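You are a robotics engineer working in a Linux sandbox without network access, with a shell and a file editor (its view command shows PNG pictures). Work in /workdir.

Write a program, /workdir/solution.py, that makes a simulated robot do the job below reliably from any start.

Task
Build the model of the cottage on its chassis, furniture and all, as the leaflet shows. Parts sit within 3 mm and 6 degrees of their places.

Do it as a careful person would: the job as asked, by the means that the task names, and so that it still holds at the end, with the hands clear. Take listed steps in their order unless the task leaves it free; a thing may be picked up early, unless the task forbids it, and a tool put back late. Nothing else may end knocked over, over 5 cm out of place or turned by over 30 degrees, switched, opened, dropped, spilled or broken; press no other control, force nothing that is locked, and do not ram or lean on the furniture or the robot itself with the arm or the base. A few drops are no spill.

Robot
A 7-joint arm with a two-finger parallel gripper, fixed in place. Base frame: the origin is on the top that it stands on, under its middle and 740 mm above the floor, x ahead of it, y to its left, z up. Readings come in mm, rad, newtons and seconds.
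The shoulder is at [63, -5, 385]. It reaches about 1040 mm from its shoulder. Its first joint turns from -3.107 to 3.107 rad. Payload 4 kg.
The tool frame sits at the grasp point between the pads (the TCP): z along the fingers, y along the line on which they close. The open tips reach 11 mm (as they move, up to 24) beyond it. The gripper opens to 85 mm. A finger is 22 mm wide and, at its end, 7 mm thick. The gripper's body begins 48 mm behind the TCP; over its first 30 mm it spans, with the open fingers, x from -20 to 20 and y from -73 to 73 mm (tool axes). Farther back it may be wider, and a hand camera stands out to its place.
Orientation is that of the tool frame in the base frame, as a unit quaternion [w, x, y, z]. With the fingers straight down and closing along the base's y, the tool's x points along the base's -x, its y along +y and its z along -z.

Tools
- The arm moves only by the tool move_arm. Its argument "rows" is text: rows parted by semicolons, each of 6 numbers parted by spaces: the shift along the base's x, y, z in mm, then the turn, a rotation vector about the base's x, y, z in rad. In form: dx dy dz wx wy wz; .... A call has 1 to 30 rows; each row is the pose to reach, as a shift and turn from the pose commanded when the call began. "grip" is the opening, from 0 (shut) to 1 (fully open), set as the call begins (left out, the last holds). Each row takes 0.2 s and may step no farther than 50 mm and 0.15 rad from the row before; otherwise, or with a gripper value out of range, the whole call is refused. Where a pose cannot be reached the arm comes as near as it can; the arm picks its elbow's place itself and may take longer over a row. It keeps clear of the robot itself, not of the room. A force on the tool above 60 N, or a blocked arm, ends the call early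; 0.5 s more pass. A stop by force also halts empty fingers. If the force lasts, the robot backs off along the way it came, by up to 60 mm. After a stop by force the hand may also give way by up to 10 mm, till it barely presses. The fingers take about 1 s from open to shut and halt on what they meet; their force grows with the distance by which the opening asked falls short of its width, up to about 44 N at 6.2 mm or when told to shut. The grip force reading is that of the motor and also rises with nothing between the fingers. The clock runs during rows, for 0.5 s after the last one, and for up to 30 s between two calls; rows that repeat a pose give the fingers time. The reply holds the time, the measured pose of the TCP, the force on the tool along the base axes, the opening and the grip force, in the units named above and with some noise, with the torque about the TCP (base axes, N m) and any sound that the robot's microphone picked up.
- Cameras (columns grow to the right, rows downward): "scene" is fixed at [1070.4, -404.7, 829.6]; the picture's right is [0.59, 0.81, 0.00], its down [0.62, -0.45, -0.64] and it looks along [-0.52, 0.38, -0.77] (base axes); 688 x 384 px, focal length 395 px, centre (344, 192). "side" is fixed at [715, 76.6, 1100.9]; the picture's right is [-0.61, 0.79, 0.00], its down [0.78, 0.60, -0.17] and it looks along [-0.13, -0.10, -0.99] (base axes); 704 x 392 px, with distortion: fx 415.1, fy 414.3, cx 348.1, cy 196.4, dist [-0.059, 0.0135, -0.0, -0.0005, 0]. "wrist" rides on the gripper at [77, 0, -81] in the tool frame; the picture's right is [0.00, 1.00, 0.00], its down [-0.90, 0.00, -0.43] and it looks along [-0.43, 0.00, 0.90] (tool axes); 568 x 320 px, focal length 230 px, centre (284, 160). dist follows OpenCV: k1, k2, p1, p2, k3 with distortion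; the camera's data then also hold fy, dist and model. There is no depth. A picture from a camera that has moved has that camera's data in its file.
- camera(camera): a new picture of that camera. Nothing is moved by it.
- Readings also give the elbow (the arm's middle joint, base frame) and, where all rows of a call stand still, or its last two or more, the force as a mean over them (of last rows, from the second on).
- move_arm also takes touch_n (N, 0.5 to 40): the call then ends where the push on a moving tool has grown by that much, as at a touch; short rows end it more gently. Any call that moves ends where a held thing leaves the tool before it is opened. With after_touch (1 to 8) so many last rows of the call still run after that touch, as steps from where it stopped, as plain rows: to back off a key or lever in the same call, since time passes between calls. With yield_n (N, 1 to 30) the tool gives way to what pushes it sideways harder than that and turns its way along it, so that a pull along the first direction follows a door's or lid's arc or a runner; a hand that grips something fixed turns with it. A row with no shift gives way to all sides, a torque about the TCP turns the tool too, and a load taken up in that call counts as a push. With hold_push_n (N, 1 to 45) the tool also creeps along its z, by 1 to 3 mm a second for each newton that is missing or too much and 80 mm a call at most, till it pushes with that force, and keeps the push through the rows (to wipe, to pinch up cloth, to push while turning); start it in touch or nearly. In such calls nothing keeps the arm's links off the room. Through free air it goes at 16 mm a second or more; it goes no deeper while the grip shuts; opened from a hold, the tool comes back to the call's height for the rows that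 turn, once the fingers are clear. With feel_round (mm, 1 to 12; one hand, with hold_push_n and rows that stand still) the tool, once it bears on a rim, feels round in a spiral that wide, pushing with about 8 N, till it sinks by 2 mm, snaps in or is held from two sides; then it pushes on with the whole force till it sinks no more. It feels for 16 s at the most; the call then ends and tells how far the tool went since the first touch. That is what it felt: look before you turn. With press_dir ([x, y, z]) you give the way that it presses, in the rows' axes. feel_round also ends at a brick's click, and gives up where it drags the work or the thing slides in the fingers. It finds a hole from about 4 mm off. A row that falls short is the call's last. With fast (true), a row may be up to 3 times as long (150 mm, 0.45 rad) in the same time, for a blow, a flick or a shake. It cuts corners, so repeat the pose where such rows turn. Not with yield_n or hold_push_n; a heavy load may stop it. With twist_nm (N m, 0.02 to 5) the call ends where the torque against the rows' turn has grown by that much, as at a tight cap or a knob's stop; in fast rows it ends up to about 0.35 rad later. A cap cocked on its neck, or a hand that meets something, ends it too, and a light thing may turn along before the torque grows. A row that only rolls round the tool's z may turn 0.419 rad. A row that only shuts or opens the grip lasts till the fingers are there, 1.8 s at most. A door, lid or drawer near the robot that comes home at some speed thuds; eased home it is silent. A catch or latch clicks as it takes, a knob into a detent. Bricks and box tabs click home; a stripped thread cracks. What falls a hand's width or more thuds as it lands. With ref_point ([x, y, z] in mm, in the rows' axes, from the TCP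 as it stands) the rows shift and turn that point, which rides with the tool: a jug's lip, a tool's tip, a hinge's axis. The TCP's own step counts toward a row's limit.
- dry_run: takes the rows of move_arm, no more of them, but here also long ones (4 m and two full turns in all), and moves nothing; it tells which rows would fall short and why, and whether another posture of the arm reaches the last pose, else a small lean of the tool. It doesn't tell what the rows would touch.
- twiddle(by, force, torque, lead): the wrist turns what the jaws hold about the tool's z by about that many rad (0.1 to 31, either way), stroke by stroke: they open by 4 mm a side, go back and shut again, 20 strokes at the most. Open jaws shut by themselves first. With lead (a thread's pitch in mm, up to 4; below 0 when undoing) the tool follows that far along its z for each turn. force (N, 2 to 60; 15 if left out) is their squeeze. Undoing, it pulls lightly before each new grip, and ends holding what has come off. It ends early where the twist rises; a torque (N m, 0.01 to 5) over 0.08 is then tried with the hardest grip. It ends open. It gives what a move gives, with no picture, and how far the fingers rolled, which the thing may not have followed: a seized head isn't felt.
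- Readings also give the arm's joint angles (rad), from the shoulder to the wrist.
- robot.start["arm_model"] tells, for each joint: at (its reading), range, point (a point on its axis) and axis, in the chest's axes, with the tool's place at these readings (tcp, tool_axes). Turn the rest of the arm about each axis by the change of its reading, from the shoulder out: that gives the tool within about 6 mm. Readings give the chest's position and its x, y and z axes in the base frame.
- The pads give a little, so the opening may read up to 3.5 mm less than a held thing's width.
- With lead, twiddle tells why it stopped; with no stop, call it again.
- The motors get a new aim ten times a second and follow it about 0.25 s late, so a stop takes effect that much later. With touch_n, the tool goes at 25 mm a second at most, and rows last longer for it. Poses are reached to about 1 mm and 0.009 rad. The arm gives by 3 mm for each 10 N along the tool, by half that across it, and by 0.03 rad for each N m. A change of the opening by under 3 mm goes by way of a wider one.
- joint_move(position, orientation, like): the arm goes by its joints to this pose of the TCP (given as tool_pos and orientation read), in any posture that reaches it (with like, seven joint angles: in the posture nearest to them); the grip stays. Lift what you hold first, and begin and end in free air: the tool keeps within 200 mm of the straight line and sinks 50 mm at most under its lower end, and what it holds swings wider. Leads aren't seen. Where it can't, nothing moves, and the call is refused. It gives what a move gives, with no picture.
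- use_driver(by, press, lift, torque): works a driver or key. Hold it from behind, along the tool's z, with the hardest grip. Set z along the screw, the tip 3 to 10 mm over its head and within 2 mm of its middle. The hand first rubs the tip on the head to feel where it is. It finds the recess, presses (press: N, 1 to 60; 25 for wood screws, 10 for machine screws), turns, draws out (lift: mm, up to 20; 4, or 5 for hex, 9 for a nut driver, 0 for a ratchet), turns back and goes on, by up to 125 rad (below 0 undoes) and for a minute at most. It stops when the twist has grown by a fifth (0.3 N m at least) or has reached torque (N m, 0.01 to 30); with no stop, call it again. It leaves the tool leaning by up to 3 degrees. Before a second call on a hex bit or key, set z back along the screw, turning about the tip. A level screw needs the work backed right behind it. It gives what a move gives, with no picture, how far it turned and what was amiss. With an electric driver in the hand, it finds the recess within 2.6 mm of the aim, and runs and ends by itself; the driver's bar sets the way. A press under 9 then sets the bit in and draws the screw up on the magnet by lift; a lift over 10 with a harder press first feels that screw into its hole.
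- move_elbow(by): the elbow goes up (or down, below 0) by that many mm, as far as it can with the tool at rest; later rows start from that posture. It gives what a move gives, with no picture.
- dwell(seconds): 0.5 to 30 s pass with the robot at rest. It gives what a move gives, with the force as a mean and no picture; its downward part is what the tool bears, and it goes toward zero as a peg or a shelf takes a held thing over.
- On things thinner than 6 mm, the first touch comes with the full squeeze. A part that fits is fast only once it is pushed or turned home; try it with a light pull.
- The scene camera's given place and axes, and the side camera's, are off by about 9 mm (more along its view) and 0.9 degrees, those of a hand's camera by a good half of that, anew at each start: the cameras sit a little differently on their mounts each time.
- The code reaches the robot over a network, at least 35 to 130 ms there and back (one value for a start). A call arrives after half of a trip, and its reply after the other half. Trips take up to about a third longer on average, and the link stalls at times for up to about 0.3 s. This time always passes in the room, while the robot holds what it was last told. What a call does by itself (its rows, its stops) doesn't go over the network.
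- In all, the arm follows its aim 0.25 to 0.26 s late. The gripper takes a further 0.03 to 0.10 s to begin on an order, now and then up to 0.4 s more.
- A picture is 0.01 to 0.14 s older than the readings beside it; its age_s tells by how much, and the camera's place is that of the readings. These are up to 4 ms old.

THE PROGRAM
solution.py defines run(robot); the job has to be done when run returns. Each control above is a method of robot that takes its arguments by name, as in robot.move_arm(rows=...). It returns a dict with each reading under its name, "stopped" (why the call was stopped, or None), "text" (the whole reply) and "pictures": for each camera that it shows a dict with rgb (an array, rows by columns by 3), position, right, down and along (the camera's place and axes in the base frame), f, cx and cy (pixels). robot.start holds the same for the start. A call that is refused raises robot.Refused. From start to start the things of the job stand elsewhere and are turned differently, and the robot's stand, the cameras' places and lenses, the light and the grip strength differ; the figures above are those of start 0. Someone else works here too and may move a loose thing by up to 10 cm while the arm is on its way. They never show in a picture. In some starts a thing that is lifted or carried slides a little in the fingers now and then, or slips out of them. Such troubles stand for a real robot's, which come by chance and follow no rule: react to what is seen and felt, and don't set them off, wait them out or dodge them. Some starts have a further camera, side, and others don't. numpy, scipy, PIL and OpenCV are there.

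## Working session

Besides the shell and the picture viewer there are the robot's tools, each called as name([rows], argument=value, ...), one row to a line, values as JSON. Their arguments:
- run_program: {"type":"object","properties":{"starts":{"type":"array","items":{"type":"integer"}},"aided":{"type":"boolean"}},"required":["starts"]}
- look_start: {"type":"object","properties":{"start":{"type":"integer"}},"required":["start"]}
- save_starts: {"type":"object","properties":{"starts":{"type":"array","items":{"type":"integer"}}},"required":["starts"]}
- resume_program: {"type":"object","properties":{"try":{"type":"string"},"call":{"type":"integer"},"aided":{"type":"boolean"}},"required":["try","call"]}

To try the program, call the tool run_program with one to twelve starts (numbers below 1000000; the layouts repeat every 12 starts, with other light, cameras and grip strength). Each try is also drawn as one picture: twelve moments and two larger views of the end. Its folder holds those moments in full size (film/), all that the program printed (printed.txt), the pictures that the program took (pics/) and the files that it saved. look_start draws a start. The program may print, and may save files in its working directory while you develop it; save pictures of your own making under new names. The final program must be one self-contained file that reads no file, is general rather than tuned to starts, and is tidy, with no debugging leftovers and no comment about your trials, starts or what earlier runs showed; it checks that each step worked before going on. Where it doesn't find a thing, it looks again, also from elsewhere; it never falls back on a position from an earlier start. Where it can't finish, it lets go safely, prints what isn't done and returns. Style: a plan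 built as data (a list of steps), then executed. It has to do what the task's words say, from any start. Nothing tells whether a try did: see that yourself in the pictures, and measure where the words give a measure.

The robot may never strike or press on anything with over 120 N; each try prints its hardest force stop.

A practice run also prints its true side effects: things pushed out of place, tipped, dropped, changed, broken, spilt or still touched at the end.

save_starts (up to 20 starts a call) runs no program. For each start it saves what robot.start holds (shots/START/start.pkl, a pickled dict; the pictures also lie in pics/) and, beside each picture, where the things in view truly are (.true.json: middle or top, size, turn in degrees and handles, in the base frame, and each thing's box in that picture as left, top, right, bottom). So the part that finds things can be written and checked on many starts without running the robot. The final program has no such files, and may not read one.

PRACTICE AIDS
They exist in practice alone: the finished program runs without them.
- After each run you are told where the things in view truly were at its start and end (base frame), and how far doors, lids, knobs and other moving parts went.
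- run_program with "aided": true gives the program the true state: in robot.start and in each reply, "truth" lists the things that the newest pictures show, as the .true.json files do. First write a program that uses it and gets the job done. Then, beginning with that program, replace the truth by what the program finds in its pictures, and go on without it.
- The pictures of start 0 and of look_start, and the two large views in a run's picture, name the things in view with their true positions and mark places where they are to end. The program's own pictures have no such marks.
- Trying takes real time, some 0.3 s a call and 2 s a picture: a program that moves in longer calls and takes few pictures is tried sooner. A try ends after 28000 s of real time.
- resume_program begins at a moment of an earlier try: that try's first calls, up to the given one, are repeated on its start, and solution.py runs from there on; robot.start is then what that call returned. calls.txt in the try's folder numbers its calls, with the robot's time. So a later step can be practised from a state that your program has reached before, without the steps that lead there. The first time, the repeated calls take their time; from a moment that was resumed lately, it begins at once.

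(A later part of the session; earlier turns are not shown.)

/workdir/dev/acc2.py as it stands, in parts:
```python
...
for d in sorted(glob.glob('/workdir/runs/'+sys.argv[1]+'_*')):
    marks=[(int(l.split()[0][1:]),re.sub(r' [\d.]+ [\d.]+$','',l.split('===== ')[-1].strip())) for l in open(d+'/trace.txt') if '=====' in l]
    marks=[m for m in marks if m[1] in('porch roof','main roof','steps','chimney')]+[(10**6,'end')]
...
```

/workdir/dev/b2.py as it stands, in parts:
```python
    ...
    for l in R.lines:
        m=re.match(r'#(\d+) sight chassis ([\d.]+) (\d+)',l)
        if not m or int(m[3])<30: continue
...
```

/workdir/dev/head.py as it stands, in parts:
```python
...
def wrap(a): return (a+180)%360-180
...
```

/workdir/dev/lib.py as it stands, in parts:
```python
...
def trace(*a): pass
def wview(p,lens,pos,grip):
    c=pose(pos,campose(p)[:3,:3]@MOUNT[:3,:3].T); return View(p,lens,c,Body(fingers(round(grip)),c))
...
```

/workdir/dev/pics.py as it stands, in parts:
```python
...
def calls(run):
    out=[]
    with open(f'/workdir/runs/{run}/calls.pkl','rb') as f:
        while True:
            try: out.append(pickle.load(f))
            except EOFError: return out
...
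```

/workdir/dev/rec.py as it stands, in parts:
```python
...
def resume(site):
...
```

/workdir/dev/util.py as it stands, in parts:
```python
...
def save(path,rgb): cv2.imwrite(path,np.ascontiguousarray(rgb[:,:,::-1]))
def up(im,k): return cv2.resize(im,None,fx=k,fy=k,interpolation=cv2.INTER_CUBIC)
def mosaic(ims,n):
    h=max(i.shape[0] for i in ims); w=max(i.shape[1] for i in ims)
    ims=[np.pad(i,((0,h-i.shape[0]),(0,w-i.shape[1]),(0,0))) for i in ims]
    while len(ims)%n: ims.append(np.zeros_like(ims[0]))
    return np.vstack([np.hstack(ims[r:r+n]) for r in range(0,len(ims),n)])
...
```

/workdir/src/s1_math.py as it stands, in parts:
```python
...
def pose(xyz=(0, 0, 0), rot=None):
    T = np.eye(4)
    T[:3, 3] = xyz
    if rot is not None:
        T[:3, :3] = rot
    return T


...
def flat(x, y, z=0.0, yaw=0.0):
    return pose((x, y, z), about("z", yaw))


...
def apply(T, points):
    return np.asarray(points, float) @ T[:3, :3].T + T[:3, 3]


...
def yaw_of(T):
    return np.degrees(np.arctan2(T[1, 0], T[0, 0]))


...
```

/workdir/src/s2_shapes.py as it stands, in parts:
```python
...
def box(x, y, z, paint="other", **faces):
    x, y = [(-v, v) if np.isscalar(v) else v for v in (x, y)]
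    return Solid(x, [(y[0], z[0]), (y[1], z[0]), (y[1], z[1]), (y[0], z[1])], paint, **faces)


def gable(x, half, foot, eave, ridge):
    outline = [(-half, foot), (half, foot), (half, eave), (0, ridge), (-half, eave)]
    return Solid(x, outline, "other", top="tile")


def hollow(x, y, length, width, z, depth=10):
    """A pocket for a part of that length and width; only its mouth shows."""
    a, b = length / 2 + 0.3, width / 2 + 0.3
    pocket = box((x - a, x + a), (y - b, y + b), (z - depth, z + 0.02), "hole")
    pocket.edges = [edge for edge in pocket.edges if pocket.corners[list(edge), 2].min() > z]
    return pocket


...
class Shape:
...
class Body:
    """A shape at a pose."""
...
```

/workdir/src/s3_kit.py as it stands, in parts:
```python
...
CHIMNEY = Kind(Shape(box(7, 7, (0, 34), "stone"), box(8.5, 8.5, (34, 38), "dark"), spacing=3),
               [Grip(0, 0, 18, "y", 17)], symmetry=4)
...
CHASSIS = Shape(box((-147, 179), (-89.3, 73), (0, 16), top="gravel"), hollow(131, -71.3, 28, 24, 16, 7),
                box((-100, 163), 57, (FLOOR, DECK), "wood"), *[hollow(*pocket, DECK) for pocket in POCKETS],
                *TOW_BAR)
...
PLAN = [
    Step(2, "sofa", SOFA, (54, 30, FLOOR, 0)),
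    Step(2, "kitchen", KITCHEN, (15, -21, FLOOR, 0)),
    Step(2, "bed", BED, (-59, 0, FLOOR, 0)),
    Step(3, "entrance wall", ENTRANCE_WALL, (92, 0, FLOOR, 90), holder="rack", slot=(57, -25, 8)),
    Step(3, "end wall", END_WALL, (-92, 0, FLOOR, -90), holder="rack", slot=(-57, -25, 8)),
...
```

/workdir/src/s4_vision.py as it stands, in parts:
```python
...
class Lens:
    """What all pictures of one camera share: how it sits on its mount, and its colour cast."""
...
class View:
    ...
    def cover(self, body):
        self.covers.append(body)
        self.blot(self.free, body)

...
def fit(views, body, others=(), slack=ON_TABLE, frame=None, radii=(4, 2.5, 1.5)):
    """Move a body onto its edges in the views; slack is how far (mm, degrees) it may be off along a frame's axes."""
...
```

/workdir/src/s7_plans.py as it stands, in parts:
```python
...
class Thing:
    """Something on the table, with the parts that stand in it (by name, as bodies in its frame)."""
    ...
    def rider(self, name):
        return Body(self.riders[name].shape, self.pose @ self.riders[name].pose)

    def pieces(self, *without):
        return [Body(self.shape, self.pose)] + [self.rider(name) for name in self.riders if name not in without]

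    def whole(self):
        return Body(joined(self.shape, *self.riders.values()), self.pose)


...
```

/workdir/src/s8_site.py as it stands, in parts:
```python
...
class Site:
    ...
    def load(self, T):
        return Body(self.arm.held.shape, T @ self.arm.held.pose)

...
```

```bash
cd /workdir && cat dev/pics.py; cat dev/lib.py; cat dev/rec.py; python dev/pics.py 028_start203 581 584 2>&1 | tail -3; grep -n "def follow_slide" -A48 src/s5_search.py
```

```text
exec(open('/workdir/dev/lib.py').read())
def calls(run):
    out=[]
    with open(f'/workdir/runs/{run}/calls.pkl','rb') as f:
        while True:
            try: out.append(pickle.load(f))
            except EOFError: return out
if __name__=='__main__':
    L=calls(sys.argv[1]); ims=[]
    for n in sys.argv[2:]:
        a,b=(map(int,n.split('-')) if '-' in n else (int(n),int(n)))
        for i in range(a,min(b+1,len(L))):
            for cam,p in (L[i][2].get('pictures') or {}).items():
                im=np.array(p['rgb']); cv2.putText(im,str(i),(3,15),0,.5,(255,255,0)); ims.append(im)
    save('/tmp/a.png',mosaic(ims,3 if len(ims)>4 else 2))
import os; os.environ["OPENBLAS_NUM_THREADS"]="1"
import sys,os,glob,pickle,time; sys.path.insert(0,'/workdir/dev')
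for _f in sorted(glob.glob('/workdir/src/s*.py')): exec(compile(open(_f).read(),_f,'exec'))
from util import save, up, mosaic
np.set_printoptions(suppress=True,linewidth=200,precision=2)
def tool_pose(reply):
    w, x, y, z = reply["orientation"]
    return pose(reply["tool_pos"], Rotation.from_quat([x, y, z, w]).as_matrix())
def rgb(v): return (np.clip(v.light,0,1)**(1/2.2)*255+.5).astype(np.uint8)
def campose(p):
    u,_,vt=np.linalg.svd(np.array([p['right'],p['down'],p['along']]).T); return pose(p['position'],u@vt)
def trace(*a): pass
def wview(p,lens,pos,grip):
    c=pose(pos,campose(p)[:3,:3]@MOUNT[:3,:3].T); return View(p,lens,c,Body(fingers(round(grip)),c))
def survey_log(k):
    L=pickle.load(open(glob.glob(f'/workdir/runs/0[01][09]_start{k}/log.pkl')[0],'rb'))
    lens=Lens(MOUNT.copy()); V=[wview(l,lens,l['tool_pos'],l['grip']) for l in L[1:]]
    return L,None,V
def draw(v,bodies,K=2,crop=None,col=(255,0,255),size=None):
    im=rgb(v); lo=np.zeros(2,int)
    if crop is not None:
        c=v.pixels(apply(crop.pose,crop.shape.corners)); lo=np.clip(c.min(0)-8,0,v.size-12).astype(int); hi=np.clip(c.max(0)+8,lo+12,v.size).astype(int)
        im=im[lo[1]:hi[1],lo[0]:hi[0]]
        if size: K=size/(hi-lo).max()
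    im=up(im,K)
    for b in bodies:
        P=apply(b.pose,b.shape.points); vis=~b.hides(v.eye,P)
        for u in (v.pixels(P[vis])-lo)*K:
            if np.abs(u).max()<5000: cv2.circle(im,tuple(u.astype(int)),1 if K>=2 else 0,col,-1)
    return im
KINDS={'bed':BED,'kitchen':KITCHEN,'sofa':SOFA,'window':WINDOW,'steps':STAIR,'chimney':CHIMNEY,'porch roof':PORCH_ROOF,'main roof':MAIN_ROOF}
def holder_body(name,T):
    return Body(joined(HOLDERS[name][0],*[Body(s.kind.shape,flat(*s.slot)) for s in PLAN if s.holder==name]),T)
def truth_poses(truth):
    out={}; posts=[]
    for t in truth:
        T=flat(t['centre'][0],t['centre'][1],0,t['yaw']); n=t['name']
        if n=='porch post': posts.append(T)
        elif n=='notched wall': out['rack']=T@flat(0,-30)
        elif n=='model chassis': out['chassis']=T@flat(-15,8.5)
        elif n.split()[-1] in ('bed','kitchen','sofa','window'): out[n.split()[-1]]=T
        elif n=='main roof': out[n]=T
    if len(posts)==4: out['post stand']=pose(np.mean([p[:3,3] for p in posts],0),posts[0][:3,:3])
    return out
SHAPES={**{k:v.shape for k,v in KINDS.items()},'chassis':CHASSIS,'rack':holder_body('rack',np.eye(4)).shape,'post stand':holder_body('post stand',np.eye(4)).shape,'leaflet':LEAFLET}
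def truth_off(*a): return 0

import pickle, time, os


DROP_CHANCE, MOST_DROPS, SEED = @DROPS@
RESUME = @RESUME@


class Recorder:
    def __init__(self, robot):
        self.robot, self.start, self.Refused = robot, robot.start, robot.Refused
        self.n, self.step = 0, None
        self.fuse, self.drops, self.truth, self.seen = None, 0, [], {}
        self.rng = np.random.default_rng(int(sum(robot.start['joint angles']) * 1e3 + 1e5) + (0 if RESUME else int(robot.start['pictures']['scene']['rgb'].sum())) + SEED)
        odds = np.array([3 * DROP_CHANCE if s.stage == 4 else DROP_CHANCE if s.holder == 'rack' else 0.5 if s.holder else 1.0 for s in PLAN]) + 1e-9
        self.chosen = list(self.rng.choice([s.name for s in PLAN], MOST_DROPS, replace=False, p=odds / odds.sum()))
        self.file = open('calls.pkl', 'wb')
        pickle.dump(('start', {}, robot.start), self.file)

    def inject(self, kw):
        """Practice only: open the fingers at a random row of a carry."""
        if 'grip' in kw:
            late = 13 if self.rng.random() < 0.6 else 40
            self.fuse = int(self.rng.integers(4, late)) if kw['grip'] == 0 and self.fresh() and STEP_NOW in self.chosen else None
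            return None
        if self.fuse is None or 'hold_push_n' in kw: return None
        rows = kw['rows'].split(';')
        if self.fuse >= len(rows):
            self.fuse -= len(rows); return None
        k, self.fuse = self.fuse, None
        v = np.array([r.split() for r in rows], float)
        base = v[k - 1] if k else np.zeros(6)
        width = self.last['grip_width']
        if k: self.move_arm(**{**kw, 'rows': ';'.join(rows[:k])}, plain=1)
        rest = [np.r_[r[:3] - base[:3], rotvec(rotation(r[3:]) @ rotation(base[3:]).T)] for r in v[k:k + 2]]
        self.move_arm(rows=';'.join(' '.join(f'{x:.5f}' for x in r) for r in rest), grip=min((width + 4) / 85, 1), plain=1)
        self.drops += 1
        trace('INJECTED', k)
        return {**self.last, 'stopped': 'the held thing left the tool'}

    def fresh(self):
        new, self.step = self.step != STEP_NOW, STEP_NOW
        return new

    def __getattr__(self, name):
        def call(**kw):
            if name == 'move_arm' and not kw.pop('plain', 0) and (r := self.inject(kw)): return r
            self.n += 1
            r = getattr(self.robot, name)(**kw)
            pickle.dump((name, kw, r), self.file); self.file.flush()
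            if 'grip_width' in r: self.last = r
            if r.get('truth'):
                self.truth = r['truth']
                self.seen.update({(t['name'], i if t['name'] == 'porch post' else 0): t for i, t in enumerate(t for t in sorted(self.truth, key=lambda t: t['name'] != 'porch post'))})
            return r
        return call


TRACE = open('trace.txt', 'w')
REC = STEP_NOW = None


def trace(*a):
    global STEP_NOW
    if a[0] == '=====': STEP_NOW = a[1]
    def f(x):
        if isinstance(x, (float, np.floating)): return f'{x:.2f}'
        if isinstance(x, np.ndarray): return '[' + ' '.join(f'{v:.2f}' for v in x.ravel()) + ']'
        return str(x)
    TRACE.write(f'#{REC.n if REC else 0} ' + ' '.join(f(x) for x in a) + '\n'); TRACE.flush()


def six(A, B):
    """A relative to B, in B's axes: mm and degrees."""
    D = inverse(B) @ A
    return np.r_[D[:3, 3], np.degrees(rotvec(D))]


def truth_off(body, frame):
    """Truth's centre (in the frame's axes), yaw and tilt of the nearest like-sized thing, relative to a body."""
    truth = [t for t in (getattr(REC, 'truth', None) or [])] if REC and 'truth' in REC.__dict__ else []
    size = np.sort(body.shape.high - body.shape.low)
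    truth = [t for t in truth if np.abs(np.sort(t['size']) - size).max() < 7]
    if not truth: return '-'
    t = min(truth, key=lambda t: np.linalg.norm(t['centre'] - body.middle))
    return np.r_[(t['centre'] - body.middle) @ frame[:3, :3], (t['yaw'] - yaw_of(body.pose) + 45) % 90 - 45, t['tilt']].round(1)


def watchdog(minutes):
    import signal

    def stop(*_):
        trace('WATCHDOG')
        print('watchdog'); os._exit(3)
    signal.signal(signal.SIGALRM, stop); signal.alarm(int(minutes * 60))


def keep_state(site, name, spot):
    state = {k: (t.pose, {n: b.pose for n, b in t.riders.items()}) for k, t in site.things.items()}
    with open('states.pkl', 'ab') as f:
        pickle.dump(dict(n=REC.n, lost=site.arm.lost, step=name, spot=spot, things=state, truth=REC.truth, table=site.table and vars(site.table)), f)


def give_up(site, step):
    trace('GIVEN UP', step.name); print('GIVEN UP', step.name)
    keep_state(site, step.name, None)
    if site.arm.held: raise Trouble('given up with it in the hand')


def checkpoint(site, step):
    if site.arm.held: return
    things = {k: (t.pose, {n: b.pose for n, b in t.riders.items()}, t.symmetry) for k, t in site.things.items()}
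    arm = site.arm
    with open('resume.pkl', 'ab') as f:
        pickle.dump(dict(n=REC.n, step=step.name, things=things, lost=arm.lost, mount=arm.lens.mount, cast=arm.lens.cast, table=site.table and vars(site.table),
                         least=site.least_height, bounds=[b.pose for b in arm.out_of_bounds], truth=REC.truth), f)
    trace('checkpoint')


def resume(site):
    if not RESUME: return None
    run, n = RESUME
    with open(f'/workdir/runs/{run}/resume.pkl', 'rb') as f:
        while (st := pickle.load(f))['n'] != n: pass
    steps = {s.name: s for s in PLAN}
    fixed = {'robot': ROBOT_STAND, 'chassis': CHASSIS, 'leaflet': LEAFLET, **{h: v[0] for h, v in HOLDERS.items()}}
    site.things = {k: Thing(fixed.get(k) or steps[k].kind.shape, T, sym, {m: Body(steps[m].kind.shape, P) for m, P in riders.items()}) for k, (T, riders, sym) in st['things'].items()}
    arm = site.arm
    site.table = Table.__new__(Table); vars(site.table).update(st['table'])
    arm.lost, arm.lens.mount, arm.lens.cast, site.least_height = st['lost'], st['mount'], st['cast'], st['least']
    arm.out_of_bounds = [Body(BEHIND_BENCH, T) for T in st['bounds']]
    REC.n, REC.last = n, arm.reply
    trace('calibrated', 1.0, site.house.pose[:3, 3], yaw_of(site.house.pose), six(arm.lens.mount, MOUNT))
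    return PLAN[list(steps).index(st['step']):][:RESUME_STEPS]


RESUME_STEPS = @STEPS@
  File "/workdir/dev/util.py", line 37, in mosaic
    h=max(i.shape[0] for i in ims); w=max(i.shape[1] for i in ims)
ValueError: max() iterable argument is empty
198:def follow_slide(view, part):
199-    """The pose of a held part if the hand's view shows that it has sunk or swivelled between the pads, else None."""
200-    tool, canvas = view.carrier, Canvas(view, part.shape)
201-    plumb = tool @ pose(rot=about("y", np.degrees(np.arctan2(-tool[2, 0], -tool[2, 2]))))
202-
203-    def rated(drop, slack, radii):
204-        found = fit([view], Body(part.shape, shifted(part.pose, drop * plumb[:3, 2])), (), slack, plumb, radii)
205-        body = Body(part.shape, found.pose)
206-        edges = find_edges(view, body, 1.5)
207-        error, rates, _ = misfit(view, edges, body.pose, plumb)
208-        telling = rates[:, 2] ** 2
209-        telling /= telling.sum() + 2 * telling.max(initial=1e-9)
210-        return found.share + hits(error, edges) @ telling + agreement([canvas], body)[0], body
211-
212-    def sunk(body):
213-        return (body.middle - part.middle) @ plumb[:3, 2]
214-
215-    def swivelled(body):
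216-        return gap(body.pose, part.pose)[1]
217-
218-    fits = [rated(0, (0.3, 0.5, 0.3, 0.3, 0.3, 0.3), (2, 1.5)), rated(0, (3, 0.5, 5, 0.3, 5, 0.3), (12, 6, 3, 1.5)),
219-            *[rated(drop, (1, 0.5, 2, 0.3, 4, 0.3), (5, 2.5, 1.5)) for drop in range(0, 21, 4)]]
220-    best, slid = max(fits, key=lambda item: item[0] - (sunk(item[1]) < -3))
221-    unmoved = max((score for score, body in fits if sunk(body) < 2.5 and swivelled(body) < 4), default=0)
222-    trace("slide", unmoved, best, slid.middle - part.middle, gap(slid.pose, part.pose)[1], "true", truth_off(part, np.eye(4)))  # dev
223-    if best > unmoved + 0.2 and swivelled(slid) > 5:
224-        return slid.pose
225-    if best > unmoved + 0.2 and sunk(slid) > 3.5:
226-        return rated(sunk(slid), (0, 0, 3, 0, 0, 0), (2.5, 1.5))[1].pose
227-    return None
228-
229-
230-def match_print(view, poses, shifts):
231-    """Of these poses and shifts of the leaflet, how well its print correlates with the view at best, and where."""
232-    x, y = [grid.ravel() for grid in np.meshgrid(np.arange(-204, 205, 12.0), np.arange(6, 295, 12.0))]
233-    model = -sum(dark * np.exp(-(((x - u) / a) ** 2 + ((y - v) / b) ** 2) ** 2) for u, v, a, b, dark in BLOTS)
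234-    brightness = cv2.GaussianBlur(np.log(view.light[..., 1] + 0.01), (0, 0), 1.5)
235-    results = []
236-    for T in poses:
237-        uv = view.pixels(apply(T @ PAGE, np.c_[x, y, 0 * x]) + shifts[:, None])
238-        shown = view.inside(uv) & (lookup(view.free, uv) > 0)
239-        seen, meant = [unit((values - (values * shown).sum(1, keepdims=True) / (shown.sum(1, keepdims=True) + 1e-6)) * shown)
240-                       for values in (lookup(brightness, uv), model)]
241-        scores = (seen * meant).sum(1) * np.minimum(shown.mean(1) / 0.7, 1)
242-        results.append((scores.max(), shifted(T, shifts[scores.argmax()])))
243-    return max(results, key=lambda result: result[0])
```

```bash
cd /workdir && cat > dev/ch.py <<'E'
exec(open('/workdir/dev/lib.py').read())
import re
# keep the data of the chimney/main roof steps, per start
out={}
for d in sorted(glob.glob('/workdir/runs/'+sys.argv[1]+'_*')):
    tr=open(d+'/trace.txt').read().split('\n')
    ix=[i for i,l in enumerate(tr) if '===== main roof' in l]
    if not ix: continue
    a=int(tr[ix[0]].split()[0][1:])
    f=open(d+'/calls.pkl','rb'); k=-1; pics={}; last=None
    while True:
        try: n,kw,r=pickle.load(f); k+=1
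        except Exception: break
        if 'tool_pos' in r: last=r
        if k>=a and n=='camera': pics[k]=dict(p=r['pictures']['wrist'],pos=last['tool_pos'],grip=last['grip_width'],truth=r.get('truth'))
    sts=[]; f=open(d+'/resume.pkl','rb')
    while True:
        try: sts.append(pickle.load(f))
        except Exception: break
    out[int(d[-3:])]=dict(trace=tr[ix[0]:],pics=pics,states=[s for s in sts if s['n']>=a])
pickle.dump(out,open('/workdir/dev/ch.pkl','wb'))
ims=[]
for s,o in out.items():
    i=[i for i,l in enumerate(o['trace']) if ' down ' in l][-1]
    ns=[int(l.split()[0][1:]) for l in o['trace'][:i] if 'sight chassis' in l][-1:]
    print(s,o['trace'][i],o['trace'][i+1][:60])
    for n in ns:
        im=up(np.array(o['pics'][n]['p']['rgb'])[90:300,180:390],2); cv2.putText(im,str(s),(3,15),0,.5,(255,255,0)); ims.append(im)
save('/tmp/a.png',mosaic(ims,4))
E
python dev/ch.py 028
```

```text
192 #642 down [0.71 -0.42 3.27 -0.26 -0.06 -0.19] True #643 push [1.88 1.56 3.02 0.22 0.02 -0.22] chest axes: [[1.0
193 #752 down [0.02 -0.21 0.80 0.10 -0.04 -0.14] True #753 push [0.39 0.46 0.60 0.06 -0.14 -0.03] 
195 #537 down [-0.22 0.48 10.80 -0.26 -0.08 0.17] True #538 push [0.82 -1.28 0.50 0.07 -0.41 0.00] stopped in row 4
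196 #635 down [-0.23 0.32 1.00 -0.23 0.01 -0.05] True #636 push [0.61 0.92 0.80 -0.01 -0.12 -0.05] 
197 #613 down [0.72 -0.07 0.50 -0.12 0.01 0.01] True #614 push [1.22 0.30 0.20 0.11 0.01 0.01] 
198 #600 down [-0.15 0.26 1.20 0.13 -0.10 -0.16] True #601 push [0.62 0.44 0.90 0.07 -0.20 -0.16] 
199 #1059 down [-0.37 0.18 0.90 0.00 -0.11 0.07] True #1060 push [0.02 -0.93 0.50 -0.34 0.02 0.07] 
200 #589 down [0.71 -0.27 0.80 -0.16 -0.23 -0.09] True #590 push [1.20 0.24 0.60 -0.16 -0.23 -0.09] 
201 #1050 down [0.36 0.57 1.20 0.09 0.19 0.04] True #1051 push [0.85 0.71 0.90 0.17 -0.05 0.04] 
202 #567 down [-0.60 0.82 1.20 0.11 0.00 0.19] True #568 push [-0.18 0.45 1.00 -0.00 -0.00 0.19] 
203 #587 down [-0.20 -0.22 11.10 0.06 -0.11 -0.05] True #588 push [-0.63 3.62 1.00 0.51 -0.34 0.07] stopped in row 4
```

View /tmp/a.png

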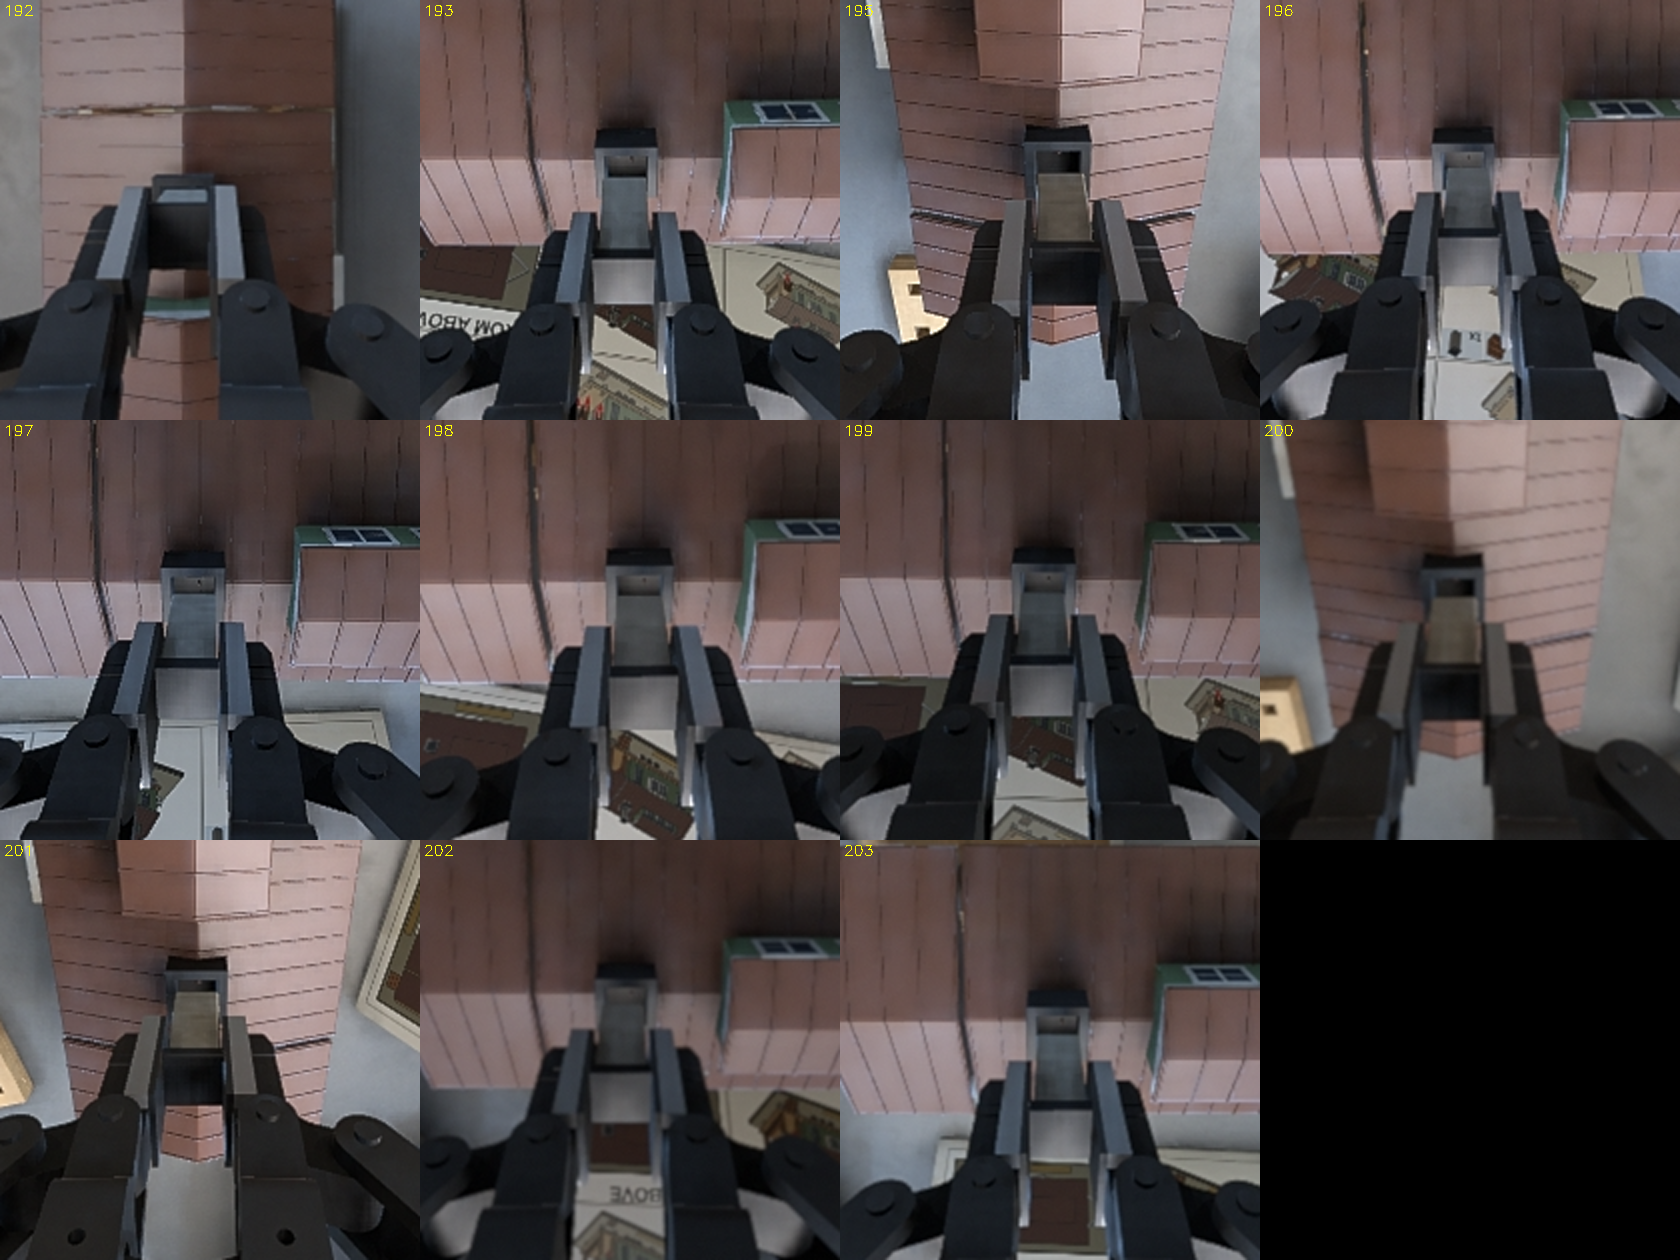

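```bash
cd /workdir && cat > dev/ch2.py <<'E'
exec(open('/workdir/dev/lib.py').read())
out=pickle.load(open('/workdir/dev/ch.pkl','rb')); S={s.name:s for s in PLAN}
E=collections.defaultdict(list)
for s,o in out.items():
    st=o['states'][-1]; T,riders,_=st['things']['chassis']
    house=Thing(CHASSIS,T,1,{m:Body(S[m].kind.shape,P) for m,P in riders.items()})
    lens=Lens(st['mount']); lens.cast=st['cast']
    i=[i for i,l in enumerate(o['trace']) if ' down ' in l][-1]
    ns=[int(l.split()[0][1:]) for l in o['trace'][:i] if 'sight chassis' in l][-2:]
    V=[]
    for n in ns:
        q=o['pics'][n]; v=wview(q['p'],lens,q['pos'],q['grip']); 
        v.cover(Body(CHIMNEY.shape,pose(np.array(q['pos'])-(0,0,42),T[:3,:3]))); V.append(v)
    t=[t for t in q['truth'] if t['name']=='main roof'][0]
    true=apply(flat(*t['centre'][:2],0,t['yaw']),(66,0,0))
    def err(R): return ((apply(R,(66,0,0))-true)@T[:3,:3])[:2]
    for v in V:
        b=house.whole(); f=fit([v],b,[],frame=pose(b.middle),radii=(6,3,1.5)); house.pose=f.pose
    roof=house.rider('main roof'); others=house.pieces('main roof')
    r={'whole':err(roof.pose)}
    f=fit(V[1:],roof,others,frame=pose(roof.middle),radii=(6,3,1.5)); r['near']=err(f.pose); sh=f.share,f.count
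    f=fit(V,roof,others,frame=pose(roof.middle),radii=(6,3,1.5)); r['both']=err(f.pose)
    sock=Body(Shape(box((55, 77), 11, (20, 39), "dark"),hollow(66, 0, 14, 14, 39), spacing=2),roof.pose)
    f=fit(V,sock,[Body(Shape(gable((-100, 100), 60, 7, 9, 28)),roof.pose)],(3,3,0,0,0,0.3),frame=pose(sock.middle),radii=(4,2.5,1.5)); r['sock']=err(f.pose)
    print(s,{k:v.round(1).tolist() for k,v in r.items()},np.round(sh,2),round(f.share,2),f.count,round(wrap(t['yaw']-yaw_of(T)),1))
    for k,v in r.items(): E[k].append(v)
for k,v in E.items(): print(k,np.mean(v,0),np.std(v,0))
E
python dev/ch2.py; python - <<'E'
import glob,re,collections,numpy as np
R=collections.defaultdict(list)
for f in glob.glob('/workdir/runs/02[348]_*/trace.txt'):
    step=None;L=open(f).read().split('\n')
    for i,l in enumerate(L):
        if '=====' in l: step=re.sub(r' [\d.]+ [\d.]+$','',l.split('===== ')[1])
        if ' down [' in l and ' push [' in L[i+1]: R[step].append((round(float(l.split('[')[1].split()[2])),round(float(L[i+1].split('[')[1].split()[2]))))
for k in ('window','porch roof','main roof','chimney'): print(k,len(R[k]),sorted(x for x in R[k] if x[0]>1.8))
E
grep -l -i "click" runs/028*/calls.txt | head -3; grep -a -o -i "[a-z ]*click[a-z ]*" runs/028_start197/calls.pkl | sort | uniq -c
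```

```text
192 {'whole': [-1.1, 0.2], 'near': [-0.3, 0.8], 'both': [-0.3, 0.6], 'sock': [-0.1, 0.1]} [ 0.48 61.  ] 0.37 59 -0.0
193 {'whole': [0.2, -0.6], 'near': [0.8, 0.7], 'both': [0.7, 0.3], 'sock': [0.5, 0.7]} [  0.59 150.  ] 0.72 128 0.8
195 {'whole': [0.9, -0.3], 'near': [0.8, -0.3], 'both': [0.9, -0.1], 'sock': [0.9, 0.1]} [  0.52 131.  ] 0.79 121 -0.4
196 {'whole': [-0.0, 0.2], 'near': [-0.0, 0.4], 'both': [-0.0, 0.6], 'sock': [-0.2, 0.8]} [  0.51 212.  ] 0.7 108 0.2
197 {'whole': [-0.4, 0.3], 'near': [0.5, 0.3], 'both': [0.4, 0.8], 'sock': [-0.1, 0.9]} [  0.62 213.  ] 0.74 119 -0.2
198 {'whole': [0.1, 0.1], 'near': [0.1, -1.2], 'both': [0.2, -1.1], 'sock': [-0.1, -0.2]} [  0.53 220.  ] 0.75 125 0.0
199 {'whole': [0.5, 0.3], 'near': [1.1, -0.7], 'both': [1.0, -0.7], 'sock': [0.6, 0.1]} [  0.55 216.  ] 0.72 114 0.1
200 {'whole': [0.6, -0.1], 'near': [0.6, 0.0], 'both': [0.6, 0.1], 'sock': [0.4, 0.1]} [  0.36 138.  ] 0.74 120 0.4
201 {'whole': [0.1, -0.1], 'near': [0.2, -0.0], 'both': [0.1, 0.0], 'sock': [0.1, 0.0]} [  0.57 125.  ] 0.81 104 -0.0
202 {'whole': [-0.2, 0.2], 'near': [-0.1, -0.9], 'both': [-0.0, -0.1], 'sock': [0.2, -0.0]} [  0.4 215. ] 0.61 112 -0.0
203 {'whole': [0.4, 1.8], 'near': [0.6, -0.0], 'both': [0.6, 0.2], 'sock': [0.5, 0.8]} [  0.54 220.  ] 0.73 121 0.1
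whole [0.11 0.18] [0.53 0.58]
near [ 0.39 -0.09] [0.41 0.6 ]
both [0.39 0.05] [0.39 0.55]
sock [0.23 0.29] [0.33 0.38]
window 31 [(36, 0), (36, 0), (36, 0)]
porch roof 33 []
main roof 32 [(2, 2), (6, 1), (10, 0)]
chimney 33 [(2, 1), (3, 3), (8, -2), (8, -2), (10, 0), (10, 1), (10, 1), (10, 1), (10, 1), (11, 0), (11, 1), (11, 1), (11, 1), (12, 2)]
      1 DLICLICKIBJIBKHBJHAKICJHBKHBJGAKHBKHAKIAJG
      1 FEEGHHHIHDEEFFFHIHGHHEGFGHHHHHIIIHIHGGFCCBABBEFFHIJHIJKLLIKJGIIJKLKLMMNOOPPOPPMNNNOOMNNMNNOPQOPQOPPOQOOPOOPONONMNLMNLLNLLMKLLKLMKJKIJKIIIHHHFHIFHIFJKIKKHKKHLKIJIGKJHLJGKJEKJEKIEJHDIHDJHDJGCKGDKHDKGCLICKGBEA
      1 FNMGNLFMKEMKEMKENKFMKFLJDMKELKDKJDKJCKJCLKDKJDLKEKJCLJDLKDLKDLJCMKDMKDKJCLJCLJCMKDLKCLJBKIBKHBMJDMJCLJBLJBKIBLKCMKCKIAMKCLICLICKJCLKDKIDNKEMIBMJBNKDNKCMJCOLENLDNLENKDNKDNKCMIAKG
      1 GCDFIHFLIEKHCLICKHBKIBKHBIFAIGBKHDIEBGDB
      1 GEALIDMKFLHCKGBMIDNKELICKHCLICKHBJGAKHCLHCLHBMJDMJEMICMHBMHCLFAIC
      1 GhbKleOohRphRkcMjcLicKicKmfOnhPkdMicLjdMlfNhbJicLkdNngQldNhaJjcLkdMg
      1 HCAIEBKHCLHCKHCLICKHBLICLICKGBLIDIFAJGD
      1 IEAKGCJGBJGBLICLHCLICKGBKGBJFAIFBIGBJGBKICLJDKHCIFAGC
      1 IEALGBMHCLHCKHCLIDLJDKICLJCMJDLICLICKHBIF
      1 IEBLGCIEAHEAHEAKICLICKHCKHCLHCJFAJGAMIDKGCGD
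      1 IFAIFALHCMJDKHALICLICKHCNJENJFLIEMJELIDJFAFA
      1 IFALIDKICLICKGBMHDLGBKFAKFBJEAKFALGBLHDHEAIFCGC
      1 IFALIDLHDKGDJHDKHEKHDLIELJELIDKGCKHDIGAJHBKHCKGBKHCMIDJGBKGBLHCLHDNIENIEMIDMJDLICLICNKEMIDMIDOKFMIDMICLGBLHDMIDMIEMHDMIDMJDLICLHCLICKHCLHCLGBKGBLHBKGAJE
      1 IGAIHAIGAIGAKGBJFAKGBKGBKGBJFAJHBJGBKGBIEAKGBKGBIFALIDKIDLICLICNKELHCKGBLHCLICKIBLICKHBJFAKFAKGBLGBIE
      1 IGAJGCJHDLJEOMGLJEJICLJEKICLICKHBJFAGD
      1 IGBJHBJGAKHBKHCLICKHCLIDLICLICIFAHEANKFMKEKHCMIDKGBKHCJGBHE
      1 IHAKIBJHAJHAKICJHBJIBKIBMJDLICLICLICKHBKIBKJAMLCKJBMKCMJCMJBLIBMJBMJAMJAMKBMJAMKBNLCNMCNLCNLEHGDAEI
      1 JEAJFALHDMIENKGOMHMKFKIDNKFNKFLICLICKHAJF
      1 JEAKGCLICKHBKHCNKFMIDMJFMKFMJEMJELHDMIDOKFMIDMIDLHCKGBLGBLIDGD
      1 JEALHDKGCJFBKHCKHCLICKHBJGBJHDIGDKIFLJGKIENLHJHCGD
      1 JFAJFAKGCIEAJFBJGCJHCIFAIFAKHCJFAJGBLHCKGCKGCKGCMHDKGBKHCKHBKHBLICLICKHCKGBLGCKGBKHCIE
      1 JFAJFBIEAIDBJEAKFBJFBLHDLHCLICKHBLHCKFBJEAGC
      1 JFAJGALIDLHCLICLICKHBJGBLHDLHEHC
      1 JFAKFBLHDLHCJFBIEAKFAMIDLHCLICKGCIFAKGBIF
      1 JFAKGAKGBKHBLHCLICKICLICNJDKF
      1 JFAKGBKGBLHBLHBKGBMIDOKELHCLICKGCIGBKIDKJELJENMHNMHNMHMKGHEAHEB
      1 JFAMIDNJENKFNLFNKEMJDOKFLIDLHCLICKHCKGCHDAEA
      1 JFBMJFLJFMJELJDJGBKICKICKHCHFAIFAIFAJFCKGDLIDLHDOKFLHCMHDIEAKHDMKFJHCMJFMJEKICLICKHBIE
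      1 JGAJGALICLICKHBKHB
      1 JGAKHALICLICKICMJDJGAJF
      1 JGAKHBLICLICKGBLGBLGBLGBLHCLHBMIBLHAHD
      1 JGALHCLICKICJGAKHBKGBJFBEB
      1 JGBLJDKHCJGCLIDLICLICLICKHBJGBMJEID
      1 JGDIEAKHCJGBMJEMJELIDKHCLICKICKHCKHCKGBKGCGC
      1 JGcLIcLIcKHeNJdMJdMIcLHcLI
      1 JHCKIDLIDLICLJCLICKGBLHBMICPLGMHDLHCMHCNIDMHCNJDMICMIDMIDNIDKHBHD
      1 JHCLIDKICJGBKIDMKELJDJGBMKEMJCLICKICHF
      1 JHbNMaMKaMJaLIaLIcLIcKHbKFZC
      1 KFALGAKGALICLICKHCKGBKGAJE
      1 KFBMICLICKHAMJDLIBKHAMJCHD
      1 KGAKFAJFAJGBLHDLHDLGCMHDLHDLHDKGBJFBJFALGBJFALHCLHCLICKHBKHBJFAIE
      1 KGBJGBJGAJGBKHDLIEMIDNJEMIDMJDNKELIDLHCKGBMIDMJDMJDNKELIDLIDKIDLIDLIENKGMKGMKGPMINLGMJFLIDNJENJDMJDNJDLHCLHCMIDKHCKHCKHCNJENJEMJDLICLICKHBGD
      1 KGBKGALICLICKHBJF
      1 KGBKHBMJDKICLICKGAHC
      1 KGBLGBLGCLGCMJDMICLICKGBKGAKHBIF
      1 KGBLICLICKHAKGAHC
      1 KGBLIDIFAJFALICLICKHCIFAHE
      1 KGBLIDOLFLIDLIDKHCLICKGAGE
      1 KHCKHBKHBKHBKHCLICKHBMKEMJEJGAIE
      1 KHCKHBKHBLICMJDKICLICKGAKF
      1 KHCLICKGBID
      1 KHCLICKHBKHBLICKHBKHBLHBMJDNJEPKFLFBPIEOHDNHDKE
      1 KIALJCLICKIBKIBLJCLJCJICEEBUY
      1 KIBJHBJHBKICKIBLICLICKIBKIBLKCLJBMJCLJBLJBLJBKI
      1 KIBLJCLICKHALHAMICJFAHD
      1 LGALGALGBMJDNJFNKFMJDMIDMIDMICLICKICKIDGE
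      1 LGAMHBLHAMICMICMIDMICMIDMJCLICKHBHE
      1 LGAMHBNICMICLICKGBKFBID
      1 LGCNKEKHCLICKGALHCKHBKHBKHALJCNLFMKEMJDNICLFBMHCKGBLGBLGBMHCMHCMHCMHC
      1 LHCLICKHBKHCMIDKGALHBMHBNHBMG
      1 LICLICKHBIFAEC
      1 LICLICKHBJGAKHBNKENLFMJEMJFNKFPMINLHOLGOLGJHDMKFNLGQOJQOJRPKNLGLIDJFBNJF
      1 LIELIEKGCJFBJFAKGBNKEKICLICKGAKGBKHBKHBJG
      1 LJDLKEKICJIBLKCLJCLICKHBLHAKHALIBLJBLJBLJBMJBLH
      1 LKEKJCJIBKJCLJCLICKHBKIBJHALJBKIAKHAJH
      1 MHDLHCMJDLICLJDLICLICKHBKICLJDLICMIDMGBOJERMGMHBMHCLGCMIDLHCMIC
      1 MIBLHALGBLHCKGCLICKHBMJDOLFNJDNIDMIDMIDMJDNJENIDMHCPJDNICMHBMICMICJFALHCLICKGBKFALGCLHDMJFMIEKGCJFBJGBJGAHC
      1 MIBNJDMICNIDOLGPLGPKFPLGQMHOLGPNGOLEOKEOLFMIDJEAKFBNJFMJEKGBKHCLICKGBMIDQMHPKFPKFNIEOIEMFAJD
      1 MICKFAMGCLGBMHCLHBLICKHBKHBKHCMIEMIENJELGCLGCLHCLHCLHCMICMICIGAJHCJGCKGCJGBJGCKHCLIDKHBLICKHBKHAMIDNIEMIDMJDLIDKICLIDJGCKHDMJFLIELIDNKFLIDLICLICKGBKGALHBKHCKICKGAJE
      1 MICLICKGAGC
      1 MICLICKHBMICKG
      1 MICLICKHCLHCIEAJGBIFAKGBKGBGC
      1 MJCLICKHAJG
      1 MJDLJCLICKHDJFBHD
      1 MKBLJBMKCLJCMKDKICNKELJBMJBNJCMJBNJCMJCLJBLJBLJBMKCMLCNLDKJBLKCKJCLKDLJCMKDLJCLICKICIHCDFDTY
      1 NJDMJDLIDLJDLJCLICKHBKHALIBKHBLIBLIAKH
      1 NMKNKGOLFPMGLICLICKHBKHBIF
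      1 PMMNJILIGKHFLHEIGBJHCJGBKHCLICLICKIBJGBJGBIEAIE
      1 VebVmhWlfQlfPjdMhbKicLicKjcLoiRvoYslVoiRqjSslUxqZ
      1 YTSQJHCLICKICIGBIIFVWX
      1 YYWUWTRXUSWTQJFBOKEPLFOJDNICNIDMIDMJDLICLICKIBJHAHFAIGCIGCJGCGD
      1 YakNPUFDDIECIDALGBLICKICLJDMKEMJDLHCLICKGBLHBJF
      1 dlwGFJLGDMGCNHDNIEMGCJFAKHCMJFNJGOLIKHCLICKFBKFCIFBIGAFD
      1 eOKbLGcLHbLHbLHcLIdLIbKHcLIcLIcKHbJGbKHdMJ
      1 iEGGNNGONFNMFNLENLEMKDLKCMKDOLFOMFNMENMEONFLLCLKCLICKHBJG
      1 jgblhbmhbmgbmfalhdnhdmiengclhblicmhblhclickkemlemlemlemmfnlfnohqogqpgqneoofpmeomenneolcllcmkblmdnsktNHP
```

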